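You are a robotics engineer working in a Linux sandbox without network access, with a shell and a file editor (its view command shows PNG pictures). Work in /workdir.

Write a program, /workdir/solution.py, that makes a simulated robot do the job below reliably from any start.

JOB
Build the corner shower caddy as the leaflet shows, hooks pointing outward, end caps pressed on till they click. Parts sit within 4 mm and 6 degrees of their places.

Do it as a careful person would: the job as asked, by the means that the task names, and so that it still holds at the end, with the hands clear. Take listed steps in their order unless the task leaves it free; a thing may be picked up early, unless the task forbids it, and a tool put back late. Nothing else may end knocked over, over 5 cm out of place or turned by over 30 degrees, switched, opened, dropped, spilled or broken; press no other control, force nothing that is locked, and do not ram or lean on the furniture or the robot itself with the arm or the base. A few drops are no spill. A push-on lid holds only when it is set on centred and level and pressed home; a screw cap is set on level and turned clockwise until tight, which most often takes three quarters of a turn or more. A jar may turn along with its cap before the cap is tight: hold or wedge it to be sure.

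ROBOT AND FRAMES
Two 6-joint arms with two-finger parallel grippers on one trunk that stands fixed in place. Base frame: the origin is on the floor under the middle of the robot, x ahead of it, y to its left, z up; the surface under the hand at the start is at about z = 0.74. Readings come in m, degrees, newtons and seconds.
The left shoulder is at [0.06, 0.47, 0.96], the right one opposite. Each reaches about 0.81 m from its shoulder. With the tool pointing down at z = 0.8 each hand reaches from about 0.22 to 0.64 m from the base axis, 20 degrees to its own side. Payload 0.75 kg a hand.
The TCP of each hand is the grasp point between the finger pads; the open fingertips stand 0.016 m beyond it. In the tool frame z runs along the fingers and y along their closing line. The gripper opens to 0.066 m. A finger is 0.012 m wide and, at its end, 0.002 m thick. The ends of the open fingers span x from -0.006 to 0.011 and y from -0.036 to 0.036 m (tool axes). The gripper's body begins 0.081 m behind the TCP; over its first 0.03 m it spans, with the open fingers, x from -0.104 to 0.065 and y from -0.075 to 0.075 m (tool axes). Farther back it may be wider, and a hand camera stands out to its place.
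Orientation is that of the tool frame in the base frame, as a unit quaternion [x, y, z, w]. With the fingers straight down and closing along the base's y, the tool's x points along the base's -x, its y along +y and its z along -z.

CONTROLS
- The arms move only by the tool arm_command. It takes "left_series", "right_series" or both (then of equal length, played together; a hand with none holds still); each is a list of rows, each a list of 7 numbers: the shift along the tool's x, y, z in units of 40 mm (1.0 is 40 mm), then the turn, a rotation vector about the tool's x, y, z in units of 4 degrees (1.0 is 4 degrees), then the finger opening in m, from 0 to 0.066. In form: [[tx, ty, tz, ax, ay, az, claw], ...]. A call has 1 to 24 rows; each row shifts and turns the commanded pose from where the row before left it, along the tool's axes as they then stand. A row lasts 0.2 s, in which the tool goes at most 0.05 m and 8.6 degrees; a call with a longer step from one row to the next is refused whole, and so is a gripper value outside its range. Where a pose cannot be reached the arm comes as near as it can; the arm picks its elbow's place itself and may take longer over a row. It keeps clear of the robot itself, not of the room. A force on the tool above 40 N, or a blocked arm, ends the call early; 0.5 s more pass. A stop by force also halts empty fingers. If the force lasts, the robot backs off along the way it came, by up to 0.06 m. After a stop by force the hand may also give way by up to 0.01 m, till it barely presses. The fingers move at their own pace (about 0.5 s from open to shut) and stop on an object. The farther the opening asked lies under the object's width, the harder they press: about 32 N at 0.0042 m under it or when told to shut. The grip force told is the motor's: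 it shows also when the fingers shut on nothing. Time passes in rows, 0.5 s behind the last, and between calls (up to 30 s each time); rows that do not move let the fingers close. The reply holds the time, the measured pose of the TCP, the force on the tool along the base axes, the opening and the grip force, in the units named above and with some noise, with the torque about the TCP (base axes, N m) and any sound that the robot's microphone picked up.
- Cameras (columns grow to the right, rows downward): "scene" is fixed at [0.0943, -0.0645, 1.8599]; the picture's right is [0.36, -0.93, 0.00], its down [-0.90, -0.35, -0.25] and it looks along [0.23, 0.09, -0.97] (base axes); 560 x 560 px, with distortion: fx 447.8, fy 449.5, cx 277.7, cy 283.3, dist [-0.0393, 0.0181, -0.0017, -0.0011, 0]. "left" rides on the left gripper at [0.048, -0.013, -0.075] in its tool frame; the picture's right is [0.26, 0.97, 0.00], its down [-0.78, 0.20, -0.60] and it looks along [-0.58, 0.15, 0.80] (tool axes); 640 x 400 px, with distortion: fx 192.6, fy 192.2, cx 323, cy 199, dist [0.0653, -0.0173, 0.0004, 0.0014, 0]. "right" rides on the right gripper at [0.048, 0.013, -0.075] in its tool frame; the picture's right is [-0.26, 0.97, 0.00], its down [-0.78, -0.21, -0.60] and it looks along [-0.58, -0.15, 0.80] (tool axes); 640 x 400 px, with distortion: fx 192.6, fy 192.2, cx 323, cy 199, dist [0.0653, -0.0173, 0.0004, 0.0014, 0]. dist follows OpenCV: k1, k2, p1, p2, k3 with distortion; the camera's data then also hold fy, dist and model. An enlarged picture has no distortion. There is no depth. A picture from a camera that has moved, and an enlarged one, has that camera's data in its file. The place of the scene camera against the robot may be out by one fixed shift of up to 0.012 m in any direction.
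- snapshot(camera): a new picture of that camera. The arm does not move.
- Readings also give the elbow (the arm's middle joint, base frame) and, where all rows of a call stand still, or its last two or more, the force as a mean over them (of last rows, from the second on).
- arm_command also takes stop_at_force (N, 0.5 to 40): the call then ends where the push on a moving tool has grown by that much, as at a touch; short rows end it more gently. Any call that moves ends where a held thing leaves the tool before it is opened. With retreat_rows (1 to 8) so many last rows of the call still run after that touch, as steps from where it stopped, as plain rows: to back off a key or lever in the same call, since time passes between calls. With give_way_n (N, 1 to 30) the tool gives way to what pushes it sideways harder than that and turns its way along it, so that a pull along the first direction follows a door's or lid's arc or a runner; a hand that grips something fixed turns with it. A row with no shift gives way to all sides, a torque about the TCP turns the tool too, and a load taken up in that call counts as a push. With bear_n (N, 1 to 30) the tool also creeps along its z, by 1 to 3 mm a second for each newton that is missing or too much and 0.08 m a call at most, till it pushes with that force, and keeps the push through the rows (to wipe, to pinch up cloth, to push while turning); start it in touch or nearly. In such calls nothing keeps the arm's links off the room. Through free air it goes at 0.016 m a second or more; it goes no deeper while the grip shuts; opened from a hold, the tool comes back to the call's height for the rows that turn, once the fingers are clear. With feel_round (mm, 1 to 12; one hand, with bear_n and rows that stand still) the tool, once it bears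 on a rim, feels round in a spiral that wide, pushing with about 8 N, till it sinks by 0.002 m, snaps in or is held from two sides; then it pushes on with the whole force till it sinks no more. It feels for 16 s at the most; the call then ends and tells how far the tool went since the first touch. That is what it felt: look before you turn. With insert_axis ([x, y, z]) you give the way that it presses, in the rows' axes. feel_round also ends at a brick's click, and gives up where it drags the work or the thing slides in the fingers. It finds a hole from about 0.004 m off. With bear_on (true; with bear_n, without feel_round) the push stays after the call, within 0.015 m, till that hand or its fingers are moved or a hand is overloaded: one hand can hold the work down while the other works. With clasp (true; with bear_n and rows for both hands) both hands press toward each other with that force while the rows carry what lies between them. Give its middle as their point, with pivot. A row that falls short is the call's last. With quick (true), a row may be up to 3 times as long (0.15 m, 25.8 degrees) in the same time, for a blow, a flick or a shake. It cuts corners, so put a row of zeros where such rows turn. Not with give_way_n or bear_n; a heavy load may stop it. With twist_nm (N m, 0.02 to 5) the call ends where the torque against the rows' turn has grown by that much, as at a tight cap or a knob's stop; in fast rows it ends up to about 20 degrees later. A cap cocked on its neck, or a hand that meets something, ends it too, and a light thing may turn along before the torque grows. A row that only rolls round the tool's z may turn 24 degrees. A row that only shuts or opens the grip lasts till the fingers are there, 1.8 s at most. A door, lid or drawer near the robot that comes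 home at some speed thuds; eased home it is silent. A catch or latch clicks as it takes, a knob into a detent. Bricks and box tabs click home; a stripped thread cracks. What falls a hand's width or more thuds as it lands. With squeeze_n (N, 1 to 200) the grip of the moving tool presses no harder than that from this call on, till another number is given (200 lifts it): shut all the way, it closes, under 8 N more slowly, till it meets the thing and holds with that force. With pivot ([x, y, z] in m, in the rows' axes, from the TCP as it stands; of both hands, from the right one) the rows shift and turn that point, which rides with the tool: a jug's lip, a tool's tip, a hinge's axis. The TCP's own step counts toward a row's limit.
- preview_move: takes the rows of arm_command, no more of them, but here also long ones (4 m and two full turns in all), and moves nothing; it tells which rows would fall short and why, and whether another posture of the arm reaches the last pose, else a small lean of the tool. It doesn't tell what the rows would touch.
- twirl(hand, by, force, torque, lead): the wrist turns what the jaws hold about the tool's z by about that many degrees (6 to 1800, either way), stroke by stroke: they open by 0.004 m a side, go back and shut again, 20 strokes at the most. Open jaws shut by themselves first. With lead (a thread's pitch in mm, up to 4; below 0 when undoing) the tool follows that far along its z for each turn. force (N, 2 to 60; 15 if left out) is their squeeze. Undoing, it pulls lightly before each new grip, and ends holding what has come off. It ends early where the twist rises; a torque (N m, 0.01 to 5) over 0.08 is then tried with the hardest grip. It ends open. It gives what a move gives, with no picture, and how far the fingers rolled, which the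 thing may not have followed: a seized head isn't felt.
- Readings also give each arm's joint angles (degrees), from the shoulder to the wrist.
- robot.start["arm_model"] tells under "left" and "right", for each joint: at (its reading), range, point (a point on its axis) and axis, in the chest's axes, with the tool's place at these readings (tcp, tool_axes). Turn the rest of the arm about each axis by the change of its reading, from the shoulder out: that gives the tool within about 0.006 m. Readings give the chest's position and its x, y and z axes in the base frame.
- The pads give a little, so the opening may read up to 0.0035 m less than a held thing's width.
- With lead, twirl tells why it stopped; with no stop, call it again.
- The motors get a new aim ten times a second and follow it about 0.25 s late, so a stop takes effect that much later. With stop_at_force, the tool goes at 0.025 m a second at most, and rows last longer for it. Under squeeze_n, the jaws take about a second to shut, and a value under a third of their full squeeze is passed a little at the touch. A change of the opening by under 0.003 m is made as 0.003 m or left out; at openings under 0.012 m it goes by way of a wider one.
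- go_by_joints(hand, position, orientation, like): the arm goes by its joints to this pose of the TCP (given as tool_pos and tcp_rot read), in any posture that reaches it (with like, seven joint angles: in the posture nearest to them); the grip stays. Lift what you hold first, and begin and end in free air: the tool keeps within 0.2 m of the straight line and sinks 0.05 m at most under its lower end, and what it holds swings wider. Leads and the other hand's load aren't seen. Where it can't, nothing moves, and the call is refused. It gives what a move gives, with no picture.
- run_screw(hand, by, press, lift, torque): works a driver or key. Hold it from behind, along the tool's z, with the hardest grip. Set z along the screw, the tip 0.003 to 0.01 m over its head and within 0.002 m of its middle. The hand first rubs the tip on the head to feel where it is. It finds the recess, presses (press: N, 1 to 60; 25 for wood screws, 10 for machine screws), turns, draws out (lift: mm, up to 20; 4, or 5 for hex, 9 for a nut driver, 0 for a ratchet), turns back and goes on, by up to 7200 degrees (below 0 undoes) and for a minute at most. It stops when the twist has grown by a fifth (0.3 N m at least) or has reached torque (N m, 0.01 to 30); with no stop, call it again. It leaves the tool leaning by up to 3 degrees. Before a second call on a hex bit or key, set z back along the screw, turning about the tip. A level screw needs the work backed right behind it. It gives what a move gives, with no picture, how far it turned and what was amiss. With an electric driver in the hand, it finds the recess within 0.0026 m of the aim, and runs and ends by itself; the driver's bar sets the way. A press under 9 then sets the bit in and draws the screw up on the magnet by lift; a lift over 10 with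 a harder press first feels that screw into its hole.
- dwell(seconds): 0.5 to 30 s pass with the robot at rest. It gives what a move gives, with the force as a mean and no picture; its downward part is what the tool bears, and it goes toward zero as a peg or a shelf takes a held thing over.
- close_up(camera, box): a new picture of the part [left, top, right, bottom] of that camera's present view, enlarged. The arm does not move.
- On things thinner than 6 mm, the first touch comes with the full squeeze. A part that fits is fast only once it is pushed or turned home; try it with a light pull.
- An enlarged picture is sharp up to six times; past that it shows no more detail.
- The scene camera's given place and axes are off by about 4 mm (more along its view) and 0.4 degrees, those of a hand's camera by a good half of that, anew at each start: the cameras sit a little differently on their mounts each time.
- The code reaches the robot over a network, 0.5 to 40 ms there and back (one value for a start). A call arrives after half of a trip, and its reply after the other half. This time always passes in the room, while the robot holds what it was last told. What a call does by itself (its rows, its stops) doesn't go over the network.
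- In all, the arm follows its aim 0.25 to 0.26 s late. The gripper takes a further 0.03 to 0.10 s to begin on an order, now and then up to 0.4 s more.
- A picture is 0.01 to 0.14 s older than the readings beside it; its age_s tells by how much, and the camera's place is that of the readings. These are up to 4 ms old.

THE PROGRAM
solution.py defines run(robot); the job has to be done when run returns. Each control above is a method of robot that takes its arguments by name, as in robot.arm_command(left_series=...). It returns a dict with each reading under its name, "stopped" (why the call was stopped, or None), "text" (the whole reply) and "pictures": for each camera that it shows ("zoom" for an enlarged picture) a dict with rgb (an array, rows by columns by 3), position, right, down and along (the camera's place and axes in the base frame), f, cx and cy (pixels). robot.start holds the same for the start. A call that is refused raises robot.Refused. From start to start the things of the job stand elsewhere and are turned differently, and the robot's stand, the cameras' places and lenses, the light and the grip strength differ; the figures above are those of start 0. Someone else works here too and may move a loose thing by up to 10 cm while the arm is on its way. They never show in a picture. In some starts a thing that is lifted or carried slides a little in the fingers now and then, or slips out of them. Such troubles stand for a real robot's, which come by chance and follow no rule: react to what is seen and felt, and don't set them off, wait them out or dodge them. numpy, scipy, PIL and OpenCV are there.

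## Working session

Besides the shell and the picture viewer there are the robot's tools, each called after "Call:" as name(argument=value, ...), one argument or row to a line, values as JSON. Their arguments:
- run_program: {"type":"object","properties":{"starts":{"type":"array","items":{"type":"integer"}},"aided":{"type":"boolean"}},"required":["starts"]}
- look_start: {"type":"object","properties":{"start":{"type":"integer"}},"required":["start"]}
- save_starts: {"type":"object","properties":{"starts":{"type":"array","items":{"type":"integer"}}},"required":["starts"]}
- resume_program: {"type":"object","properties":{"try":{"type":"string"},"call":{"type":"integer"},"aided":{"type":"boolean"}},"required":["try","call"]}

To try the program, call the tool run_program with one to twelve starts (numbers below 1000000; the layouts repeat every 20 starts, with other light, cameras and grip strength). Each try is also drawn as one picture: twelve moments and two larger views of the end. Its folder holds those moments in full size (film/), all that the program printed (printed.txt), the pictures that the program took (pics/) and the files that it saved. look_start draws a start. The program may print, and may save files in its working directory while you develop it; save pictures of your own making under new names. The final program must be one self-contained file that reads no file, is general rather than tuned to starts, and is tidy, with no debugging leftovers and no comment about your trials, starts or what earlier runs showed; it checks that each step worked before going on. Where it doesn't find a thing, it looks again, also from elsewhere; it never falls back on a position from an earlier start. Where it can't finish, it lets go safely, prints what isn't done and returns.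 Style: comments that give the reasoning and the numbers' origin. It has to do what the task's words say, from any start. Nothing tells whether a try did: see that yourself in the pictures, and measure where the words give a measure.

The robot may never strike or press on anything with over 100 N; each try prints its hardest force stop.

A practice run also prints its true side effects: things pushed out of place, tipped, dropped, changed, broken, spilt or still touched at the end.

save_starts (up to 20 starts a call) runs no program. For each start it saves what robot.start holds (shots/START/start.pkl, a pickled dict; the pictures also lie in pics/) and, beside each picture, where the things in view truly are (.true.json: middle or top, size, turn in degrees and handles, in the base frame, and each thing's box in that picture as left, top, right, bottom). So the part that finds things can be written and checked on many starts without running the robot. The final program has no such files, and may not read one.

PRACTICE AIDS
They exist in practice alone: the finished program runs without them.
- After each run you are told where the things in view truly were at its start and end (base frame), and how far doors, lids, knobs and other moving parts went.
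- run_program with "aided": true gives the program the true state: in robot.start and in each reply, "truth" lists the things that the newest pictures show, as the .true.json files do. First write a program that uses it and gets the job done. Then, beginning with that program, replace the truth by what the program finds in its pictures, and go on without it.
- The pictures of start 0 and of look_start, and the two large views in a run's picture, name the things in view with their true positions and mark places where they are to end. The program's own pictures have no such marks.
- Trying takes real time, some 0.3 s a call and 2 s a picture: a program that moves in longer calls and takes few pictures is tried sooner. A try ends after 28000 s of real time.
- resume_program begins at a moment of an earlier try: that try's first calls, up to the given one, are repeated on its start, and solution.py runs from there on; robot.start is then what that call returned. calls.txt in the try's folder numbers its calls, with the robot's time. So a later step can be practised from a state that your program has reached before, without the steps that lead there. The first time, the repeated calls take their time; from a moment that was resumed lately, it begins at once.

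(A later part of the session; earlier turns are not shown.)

View /workdir/pics/m0.png

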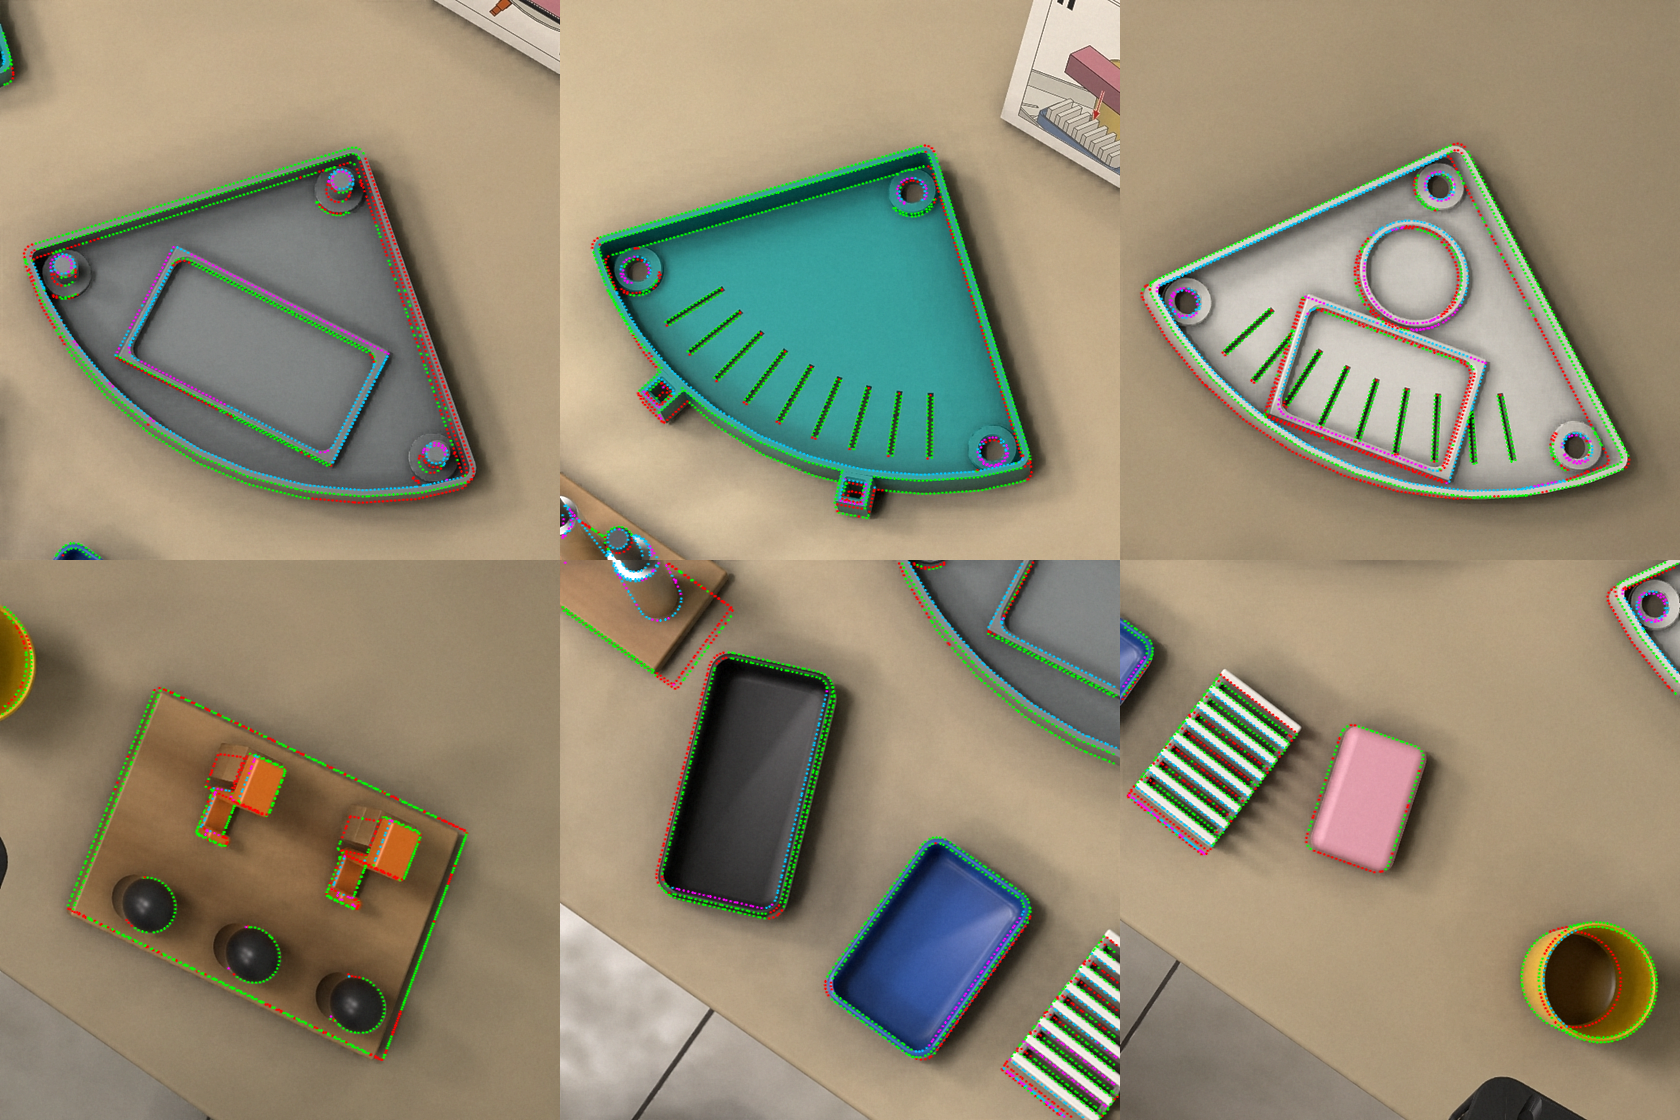

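```bash
cd /workdir; cat >> dev/pshapes.py <<'E'
FS=[(15,-2,10,.3,2),(-10,-10,14.5,2.5,13),(-25,-15,17,4,18),(-40,-20,20,5.5,22),(-47,-22,25,6,23),(-52,-24,27.5,6,23),(-57,-26,27.5,6.5,23),(-62,-24,23,7,23),(-81,-24,23,7,23)]
for i,s in enumerate(FS):
    for k,v in zip('zabcd',s): P0[f'F{i}{k}']=float(v)
def finger(P,w):
    R=[]
    for i in range(len(FS)):
        z,a,b,c,d=[P[f'F{i}{k}'] for k in 'zabcd']; R.append(level(np.array([(b,d),(a,d),(a,c),(b,c)]),z))
    R=closed(R[::-1])
    return [Solid(R,BLACK,np.diag([1,s,1,1.])@shift(0,w/2)) for s in(1,-1)]
P0.update(rx=300.,kx=138.,ky=100.,rc=6.)
E
cat > dev/ba.py <<'E'
exec(open('/workdir/dev/cal.py').read().split("if __name__")[0])
def mk(n,P): return finger(P,float(n[6:])) if n.startswith('finger') else make(n,P)
def bundle(sights,free,P,sig,reaches):
    keys=list(sig);Pm=dict(P)
    bodies={id(b):b for s in sights for b in [*s[1],*s[2]]}.values()
    for reach in reaches:
        names={b.name for b in bodies};S={n:mk(n,P) for n in names}
        for b in bodies:b.solids=S[b.name]
        dV={}
        class Rec(dict):
            def __getitem__(s,k): used.add(k);return dict.__getitem__(s,k)
            def get(s,k,d): used.add(k);return dict.get(s,k,d)
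        for n in {b.name for s in sights for b in s[1]}:
            used=set();mk(n,Rec(P));ks=[k for k in keys if k in used]
            alt=[mk(n,{**P,k:P[k]+.01}) for k in ks]
            dV[n]=([keys.index(k) for k in ks],[np.stack([(a[i].vertices-s.vertices)/.01 for a in alt],-1) for i,s in enumerate(S[n])] if ks else None)
        rows=[];nf=6*len(free)
        for v,W,O in sights:
            L=Lines(v,W,O,spacing=4)
            if not len(L.points):continue
            L.measure(reach if v.f>200 else max(3,reach*.6));fr=[b for b in free if b is v.body or (b in W and (L.owner==W.index(b)).any())]
            J=L.jacobian(fr);Jp=np.zeros((len(J),len(keys)))
            x,y,z=L.points.T;nx,ny=L.normal.T;pull=(np.c_[nx,ny,-(nx*x+ny*y)/z]*(v.f/z)[:,None])@v.T[:3,:3].T
            for i,b in enumerate(W):
                ks,D=dV[b.name]
                if not ks: continue
                for j,s in enumerate(b.solids):
                    m=np.flatnonzero((L.owner==i)&(L.source[:,0]==j))
                    if not len(m):continue
                    e=s.edges[s.point_edge[L.source[m,1]]];t=(length(L.local[m]-s.vertices[e[:,0]])/length(s.vertices[e[:,1]]-s.vertices[e[:,0]]))[:,None,None]
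                    Jp[np.ix_(m,ks)]=np.einsum('pc,pck->pk',pull[m]@b.T[:3,:3],D[j][e[:,0]]*(1-t)+D[j][e[:,1]]*t)
            u=np.flatnonzero(np.abs(Jp).sum(0)>0)
            rows.append((np.r_[np.concatenate([6*free.index(b)+np.arange(6) for b in fr]),nf+u],np.c_[J,Jp[:,u]],L.places,L.weights,.1*MM*v.f/z));v.cache={}
        H0=np.zeros((nf+len(keys),)*2);g0=np.zeros(len(H0));H0[:nf,:nf],g0[:nf]=prior_terms(free)
        w=1/np.array([sig[k] for k in keys])**2;H0[nf:,nf:]=np.diag(w);g0[nf:]=w*[Pm[k]-P[k] for k in keys];step=g0*0
        for width in np.geomspace(reach/2,max(reach/6,.6),12):
            H=H0.copy();g=g0.copy();tot=0;cnt=0
            for ix,J,pl,we,sl in rows:
                var=width**2+sl**2;sh=we*np.exp(-.5*(pl-(J@step[ix])[:,None])**2/var[:,None]);sh/=sh.sum(1,keepdims=True)+.15;tot+=sh.sum();cnt+=len(sh);sh/=4*var[:,None]
                H[np.ix_(ix,ix)]+=J.T@(J*sh.sum(1,keepdims=True));g[ix]+=J.T@(sh*pl).sum(1)
            step=np.linalg.solve(H,g)
        for k,b in enumerate(free):b.T=b.T@from_vector(step[6*k:6*k+6])
        for k,d in zip(keys,step[nf:]):P[k]+=d
        print(reach,round(tot/cnt,3),flush=True)
    return P
class Lazy(dict):
    def __missing__(s,n): s[n]=mk(n,P);return s[n]
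MOUNT={'left':pose([.0477,-.0127,-.0755],Rotation.from_matrix(np.array([[.2563,.9666,-.0015],[-.7756,.2048,-.5971],[-.5768,.1542,.8022]]).T).as_matrix()),'right':pose([.048,.0125,-.0751],Rotation.from_matrix(np.array([[-.2551,.9669,-.0007],[-.7752,-.2049,-.5976],[-.578,-.1519,.8018]]).T).as_matrix())}
P=dict(P0);P.update(rci=3.,cv=11.,n=10)
if os.path.exists('dev/P.json'):P.update(json.load(open('dev/P.json')))
def store(keys):
    Q=json.load(open('dev/P.json')) if os.path.exists('dev/P.json') else {}
    Q.update({k:round(P[k],3) for k in keys});json.dump(Q,open('dev/P.json','w'));print(' '.join(f'{k}={P[k]:.2f}' for k in keys))
if __name__=='__main__':
  S=Lazy();sights=[];free=[]
  if sys.argv[1]=='parts':
    for run,st in(('005_start9',9),('005_start3',3),('006_start18',18)):
        B=world(truth_of(st),S)
        for b in B: b.tie(None,{'cap':spread(4,.05,.3,1),'board':spread(4,.05,.05,2),'rack':spread(3,.05,.05,1),'flannel hook':spread(2,.3,2,2)}.get(b.name,spread(3,.05,.05,.5) if b.name in OFF else spread(.4,.05,.05,.4)))
        free+=B
        for l in pickle.load(open(f'runs/{run}/log.pkl','rb')):
            p=l['pic'];h=l['cam'];M=MOUNT.get(h,np.eye(4));cam=Body(campose(p)@inv(M),S['finger66'],sigma=spread(10,10,3,3));cam.name='finger64';v=View(p,cam,M);O=[cam] if h in MOUNT else []
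            if 'dist' in p:
                rotsearch(v,B,6 if O else 1.5,.6 if O else .2,2.5,(-4,-2,0,2,4) if O else (0,));fit([(v,B,O)],[cam],(12,8,6,3));corr=cam.T@M@inv(campose(p))
            else: cam.T=corr@cam.T;fit([(v,B,O)],[cam],(24,12,6))
            v.cache={};sights.append((v,B,O));free.append(cam)
    sig={k:2. for k in P if k[0]!='F' and k!='n'}
    sig.update({k:.03 for k in 'h pegz lr lt pr1 ph ax ay ah bx by bh gx gy gh ox oy oh hw hh kz'.split()});sig.update(hr=.3,tr=.1,af=.5,bf=.5,soc=.3,soz0=1)
    bundle(sights,free,P,sig,(12,10,8,6,5,4,3));store(sig)
    os.makedirs('/tmp/ov',exist_ok=True)
    for i,s in enumerate(sights):
        if s[0].f>200: cv2.imwrite(f'/tmp/ov/{i:03d}.png',draw(*s)[...,::-1]);s[0].cache={}
    for b in free:
        if b.name in OFF or b.name in('cap','board','rack'): print(b.name,to_vector(inv(b.relative)@b.T)/spread(1,1,1,1))
  else:
    for st in range(20):
        s=pickle.load(open(f'shots/{st}/start.pkl','rb'))
        for h in MOUNT:
            cam=Body(MOUNT[h].copy(),sigma=spread(1.5,2,.2,.2));free.append(cam)
            pics=[(s['pictures'][h],66)]
            if st==13: pics+=[(l['pic'],round(l['read'][h+'_grip_width']*1e3)) for l in pickle.load(open('runs/007_start13/log.pkl','rb')) if l['cam']==h and l['tag']=='fing']*3
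            for p,w in pics:
                b=Body(np.eye(4));b.name=f'finger{w}';sights.append((View(p,cam,np.eye(4)),[b],[]))
    sig={k:2. for k in P if k[0]=='F' and k!='F8z'}
    bundle(sights,free,P,sig,(40,30,20,20,12,10,8,6,4));store(sig)
    D=np.array([to_vector(b.T@inv(b.relative))*[0,0,0,1,1,1]+np.r_[b.T[:3,3]-b.relative[:3,3],0,0,0] for b in free])/spread(1,1,1,1);print(D[::2].mean(0),D[1::2].mean(0),D.std(0),np.abs(D).max(0))
    sheet([draw(*sights[i],s=1) for i in(0,3,5,27,29,31,33,30,34)],'pics/m1.png',3)
E
export OMP_NUM_THREADS=1 OPENBLAS_NUM_THREADS=1; (time python3 dev/ba.py fing > /tmp/f.txt 2>&1 &  time python3 dev/ba.py parts; wait); cat /tmp/f.txt; ls /tmp/ov | tr '\n' ' '
```

```text
12 0.79
10 0.783
8 0.763
6 0.73
5 0.708
4 0.676
3 0.659
R=180.19 rc=8.29 wall=3.17 h=19.99 hb=21.62 floor=4.02 fb=5.82 hole0=16.23 hole1=161.28 hole2=16.26 boss=12.36 bossz=7.61 bore=6.43 cham=0.04 pad=12.46 padz=9.55 peg=5.96 pegz=25.93 pegc=1.57 sl0=128.15 sl1=161.93 sla=7.00 slw=2.80 soa=17.00 sor=187.88 sow=15.96 sol=7.62 sob=8.56 soc=0.23 soz=19.33 soz0=3.04 dy=122.08 dox=119.08 doy=60.80 dix=111.33 diy=61.00 dz=11.72 dr=7.36 sy=133.02 sox=94.37 soy=64.88 six=86.07 siy=57.45 sz=10.07 sr=7.33 ry=71.13 ro=27.42 ri=24.37 rz=10.37 lr=10.01 ls=5.91 lc=1.45 lb=0.55 ll=100.18 lt=124.10 pr0=22.56 pr1=25.96 pw=2.06 ph=69.93 ax=110.00 ay=55.91 ar=8.89 aw=2.08 ah=21.94 at=1.12 af=2.63 bx=84.96 by=55.98 br=8.54 bw=2.00 bh=19.92 bt=1.05 bf=3.93 gx=70.00 gy=45.93 gh=25.04 gb=7.82 gw=3.85 ox=62.00 oy=39.98 oh=20.02 orad=5.88 hw=13.96 h0=-14.63 h1=7.49 hh=11.99 hr=1.94 bw_=10.03 b0=-14.55 b1=-9.98 bz=-32.87 ft=3.90 f0=-32.65 tw=4.52 tz=-16.29 tr=1.13 cr=10.07 cb=10.95 ch=22.84 cn=9.60 cz=13.27 kx=142.74 ky=105.46 kz=9.86 kw=15.08 kd=19.14 kh=49.89 ky0=32.99 rx=291.68 ry_=48.16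 rci=4.94 cv=10.44
caddy base [-0.3   1.81 -0.01  0.03 -0.03  0.36]
hook shelf [-0.61  0.23  0.02 -0.02 -0.01 -0.32]
soap shelf [ 1.34  0.3   0.01 -0.01  0.01 -0.42]
flannel hook [ 1.42 -0.72  0.16  2.13  0.49  0.13]
flannel hook [ 1.52 -1.21  0.01  2.24  0.18  0.03]
board [ 2.66 -6.17  0.05 -0.02 -0.07  0.48]
cap [ 0.74 -7.04  0.01  0.01  0.    0.12]
cap [ 1.71 -6.89 -0.01 -0.02 -0.18 -0.02]
cap [ 2.67 -6.66 -0.04  0.04  0.04 -0.1 ]
rack [ 1.33 -4.12 -0.    0.    0.01  0.59]
caddy base [ 1.08  0.53 -0.   -0.04  0.    0.18]
hook shelf [ 0.37  0.58  0.02 -0.05  0.   -0.26]
soap shelf [ 0.71  0.19  0.01 -0.03  0.03 -0.21]
flannel hook [ 1.01 -0.7   0.51  2.11  0.51 -0.12]
flannel hook [ 1.45 -0.04  0.46  2.08  0.18 -0.41]
board [ 1.87 -5.35 -0.12  0.12  0.03  0.26]
cap [ 0.2  -6.21  0.03  0.2  -0.02 -0.07]
cap [ 1.39 -6.19  0.03  0.02  0.01  0.03]
cap [ 2.44 -6.1   0.04 -0.17  0.04 -0.12]
rack [ 0.22 -4.11 -0.05  0.03  0.05 -0.39]
caddy base [ 0.17  0.9   0.01 -0.11 -0.05  0.2 ]
hook shelf [-0.11  0.67  0.05 -0.05 -0.02  0.33]
soap shelf [ 1.2   0.01  0.02 -0.04 -0.   -0.12]
flannel hook [ 1.65 -0.23  0.29  2.32 -0.71 -0.93]
flannel hook [ 1.4  -0.64  0.35  2.82 -0.9  -0.94]
board [ 1.98 -5.84 -0.05  0.01  0.01  0.03]
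cap [ 0.16 -6.4   0.03  0.13  0.03 -0.03]
cap [ 1.42 -6.15  0.01 -0.05  0.01 -0.1 ]
cap [ 2.75 -6.   -0.01 -0.1  -0.13  0.11]
rack [-0.02 -4.04 -0.08  0.06  0.02 -0.26]
40 0.807
30 0.822
20 0.824
20 0.82
12 0.789
10 0.773
8 0.756
6 0.724
4 0.595
F0z=15.25 F0a=-0.84 F0b=9.17 F0c=-0.16 F0d=1.46 F1z=-10.11 F1a=-9.97 F1b=14.01 F1c=2.36 F1d=12.89 F2z=-26.62 F2a=-15.39 F2b=17.34 F2c=3.79 F2d=19.79 F3z=-39.64 F3a=-20.22 F3b=19.94 F3c=5.12 F3d=25.04 F4z=-48.96 F4a=-23.74 F4b=28.56 F4c=6.12 F4d=22.46 F5z=-48.39 F5a=-24.23 F5b=28.51 F5c=6.30 F5d=23.71 F6z=-55.70 F6a=-24.19 F6b=28.22 F6c=6.22 F6d=25.05 F7z=-60.20 F7a=-17.36 F7b=20.56 F7c=6.97 F7d=25.01 F8a=-15.34 F8b=18.93 F8c=6.46 F8d=25.66
[-0.01  0.49  0.06  0.09  0.12  0.  ] [-0.46 -0.06 -0.07 -0.02  0.06  0.02] [2.1  1.34 2.42 0.13 0.14 0.13] [4.56 3.49 4.71 0.39 0.4  0.36]
000.png 001.png 002.png 003.png 004.png 005.png 006.png 007.png 009.png 011.png 013.png 015.png 017.png 019.png 021.png 023.png 025.png 026.png 027.png 028.png 029.png 030.png 031.png 032.png 033.png 035.png 037.png 039.png 041.png 043.png 045.png 047.png 049.png 051.png 052.png 053.png 054.png 055.png 056.png 057.png 058.png 060.png 062.png 064.png 066.png 068.png 070.png 072.png 074.png 076.png 078.png 080.png 082.png 084.png 086.png 088.png 090.png 092.png 094.png 096.png 098.png 100.png 102.png 104.png 106.png 108.png 110.png 112.png 114.png 116.png 118.png 
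real	0m16.035s
user	0m12.144s
sys	0m3.282s

real	1m57.392s
user	2m4.886s
sys	0m5.533s
```

View /workdir/pics/m1.png

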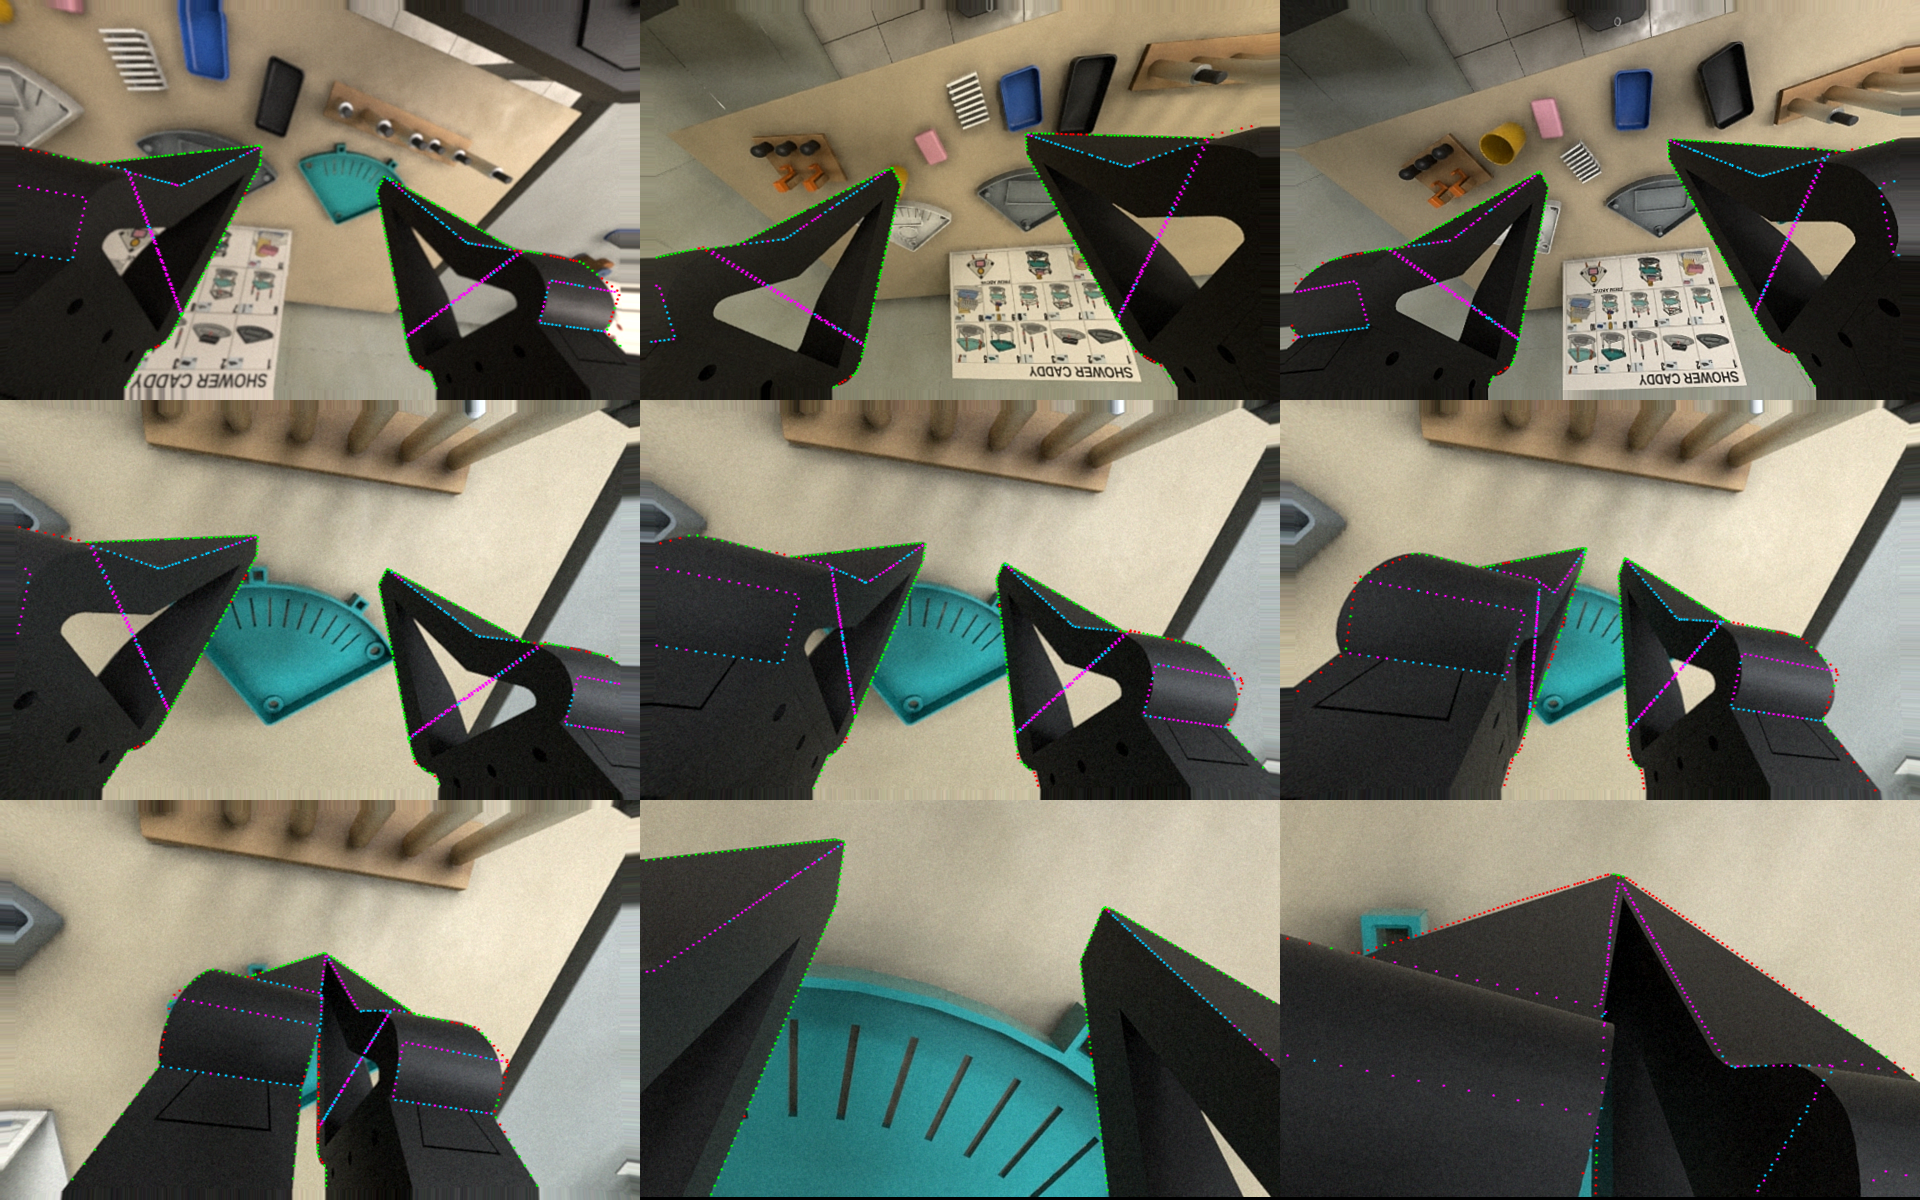

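```bash
cd /workdir; python3 - <<'E'
import json,re
Q=json.load(open('dev/P.json'))
Q.update(hb=22,fb=6,padz=10,bossz=8,dz=12,dy=120,doy=65.2,diy=57.2,bore=6.5,cham=.7,boss=12.5,pad=12.5,kd=19,kh=50,ky0=33,soz0=3,soz=20,soc=.8,bev=.7,sc=.7)
for i,s in enumerate([(15.2,-.8,9.2,0,1.5),(-10,-10,14,2.3,13),(-27,-15.6,17.3,3.9,19.8),(-40,-20.2,20,5.1,23),(-47,-23,26.5,5.9,24),(-52,-24.5,28.5,6.3,24.5),(-57,-23,26.5,6.7,24.5),(-60.3,-17.4,20.6,7,25),(-81,-16,19.5,7,25)]):
    for k,v in zip('zabcd',s): Q[f'F{i}{k}']=v
json.dump(Q,open('dev/P.json','w'))
s=open('dev/pshapes.py').read()
s=s.replace("(P['boss'],P['bossz']),(P['bore']+","(P['boss'],P['bossz']-P['bev']),(P['boss']-P['bev'],P['bossz']),(P['bore']+")
s=s.replace("(P['pad'],P['padz']),(P['peg'],P['padz'])","(P['pad'],P['padz']-P['bev']),(P['pad']-P['bev'],P['padz']),(P['peg'],P['padz'])")
s=s.replace("closed([level(o,0),level(o,h)","closed([level(o,h-P['h']),level(o,h)")
open('dev/pshapes.py','w').write(s)
s=open('dev/cal.py').read()
s=s.replace("shift(0,-28,-48)","shift(1,-33.5,-48)").replace("for x in(-46,0,46): b=Body(T@shift(x,-34,10)","for x in(-47,0,47): b=Body(T@shift(x,-34.5,10)").replace("T@shift(z=-10)","T@shift(0,-4,-10)").replace("(0,-1.5+0,13)","(0,-2,13)")
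open('dev/cal.py','w').write(s)
s=open('dev/ba.py').read()
s=s.replace("    bundle(sights,free,P,sig,(12,10,8,6,5,4,3));store(sig)","""    bundle(sights,free,P,sig,(10,6,4))
    sc={}
    for n in (8,9,10,12,14,16):
        for b in free:
            if b.name in OFF: b.solids=mk(b.name,{**P,'n':n})
        r=np.array([support([s],b) for s in sights[::2] for b in s[1] if b.name=='hook shelf']);sc[n]=r[:,0]@r[:,1]/r[:,1].sum()
    print(sc);P['n']=max(sc,key=sc.get)
    bundle(sights,free,P,sig,(5,4,3,3));store([*sig,'n'])""").replace("    for b in free:\n        if b.name in OFF or","    for b in free[:21]:\n        if b.name in OFF or")
open('dev/ba.py','w').write(s)
E
export OMP_NUM_THREADS=1 OPENBLAS_NUM_THREADS=1; sed -i "s/sig={k:2. for k in P if k\[0\]=='F' and k!='F8z'}/sig={k:(.01 if k[2]=='z' and k[1] in '12456' else .3) for k in P if k[0]=='F' and k!='F8z'}/" dev/ba.py; (python3 dev/ba.py fing > /tmp/f.txt 2>&1 &  python3 dev/ba.py parts; wait); tail -3 /tmp/f.txt; python3 mont.py pics/m0.png 3 0.5 /tmp/ov/{013,017,080,084,088,090,092,098,108,102,096,053}.png
```

```text
10 0.787
6 0.732
4 0.677
{8: np.float64(0.9109701295268305), 9: np.float64(0.9115064451547189), 10: np.float64(0.9115013107658744), 12: np.float64(0.9107611086669599), 14: np.float64(0.9107139713002904), 16: np.float64(0.911138108317487)}
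5 0.708
4 0.676
3 0.661
3 0.661
R=180.47 rc=8.42 wall=3.19 h=20.02 hb=21.83 floor=4.03 fb=5.99 hole0=16.22 hole1=161.37 hole2=16.23 boss=12.36 bossz=7.57 bore=6.43 cham=0.04 pad=12.46 padz=9.67 peg=5.94 pegz=25.91 pegc=1.45 sl0=128.27 sl1=162.07 sla=7.00 slw=2.81 soa=16.99 sor=188.02 sow=16.04 sol=7.48 sob=8.60 soc=0.17 soz=19.26 soz0=0.53 dy=122.16 dox=119.17 doy=60.76 dix=111.30 diy=61.09 dz=11.89 dr=7.33 sy=133.14 sox=94.46 soy=64.93 six=86.15 siy=57.50 sz=10.06 sr=7.35 ry=71.21 ro=27.45 ri=24.39 rz=10.38 lr=10.02 ls=5.91 lc=1.47 lb=0.55 ll=100.29 lt=124.24 pr0=22.57 pr1=25.93 pw=2.05 ph=69.80 ax=109.99 ay=55.80 ar=8.87 aw=2.04 ah=21.86 at=1.01 af=2.71 bx=84.90 by=55.96 br=8.57 bw=2.02 bh=19.85 bt=0.86 bf=4.50 gx=69.97 gy=45.77 gh=25.09 gb=7.71 gw=3.85 ox=61.98 oy=39.97 oh=20.07 orad=5.96 hw=13.90 h0=-14.71 h1=7.26 hh=11.97 hr=1.79 bw_=10.13 b0=-14.59 b1=-10.04 bz=-32.89 ft=4.02 f0=-32.52 tw=4.54 tz=-16.40 tr=1.15 cr=10.03 cb=10.94 ch=22.70 cn=9.55 cz=13.46 kx=142.10 ky=104.53 kz=9.61 kw=15.39 kd=17.73 kh=49.96 ky0=33.74 rx=291.74 ry_=48.19 rci=4.98 cv=10.53 bev=0.08 sc=0.70 n=9.00
caddy base [ 0.46 -0.23  0.01 -0.02 -0.02  0.05]
hook shelf [ 0.09  0.48  0.01 -0.02  0.   -0.47]
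soap shelf [ 0.47  0.26  0.02 -0.05  0.01 -0.18]
flannel hook [ 0.25 -0.5   0.5   1.89 -0.08  0.11]
flannel hook [ 0.22 -1.04  0.42  1.96  0.37  0.16]
board [ 0.97 -0.81 -0.01 -0.04 -0.02  0.34]
cap [-0.1  -0.72  0.02 -0.1  -0.46  0.06]
cap [-0.35 -0.6  -0.01 -0.21 -0.21 -0.03]
cap [-0.68 -0.38 -0.03 -0.01  0.02  0.  ]
rack [ 1.34 -0.04 -0.   -0.    0.02  0.41]
4 0.685
F0z=14.83 F0a=-0.93 F0b=9.09 F0c=-0.12 F0d=1.51 F1z=-10.00 F1a=-9.78 F1b=13.87 F1c=2.31 F1d=12.65 F2z=-27.00 F2a=-15.73 F2b=17.21 F2c=3.95 F2d=20.01 F3z=-40.13 F3a=-20.39 F3b=19.91 F3c=5.19 F3d=24.87 F4z=-47.00 F4a=-22.92 F4b=26.27 F4c=5.91 F4d=24.00 F5z=-51.99 F5a=-24.07 F5b=30.65 F5c=6.01 F5d=23.18 F6z=-57.01 F6a=-23.69 F6b=26.14 F6c=6.33 F6d=25.14 F7z=-60.73 F7a=-17.28 F7b=20.57 F7c=6.96 F7d=25.10 F8a=-15.81 F8b=19.11 F8c=6.48 F8d=25.31
[-0.03  0.5  -0.44  0.12  0.12 -0.  ] [-0.7  -0.05 -0.47 -0.03  0.08 -0.04] [2.07 1.35 2.38 0.14 0.14 0.14] [4.48 3.64 5.26 0.41 0.35 0.39]
```

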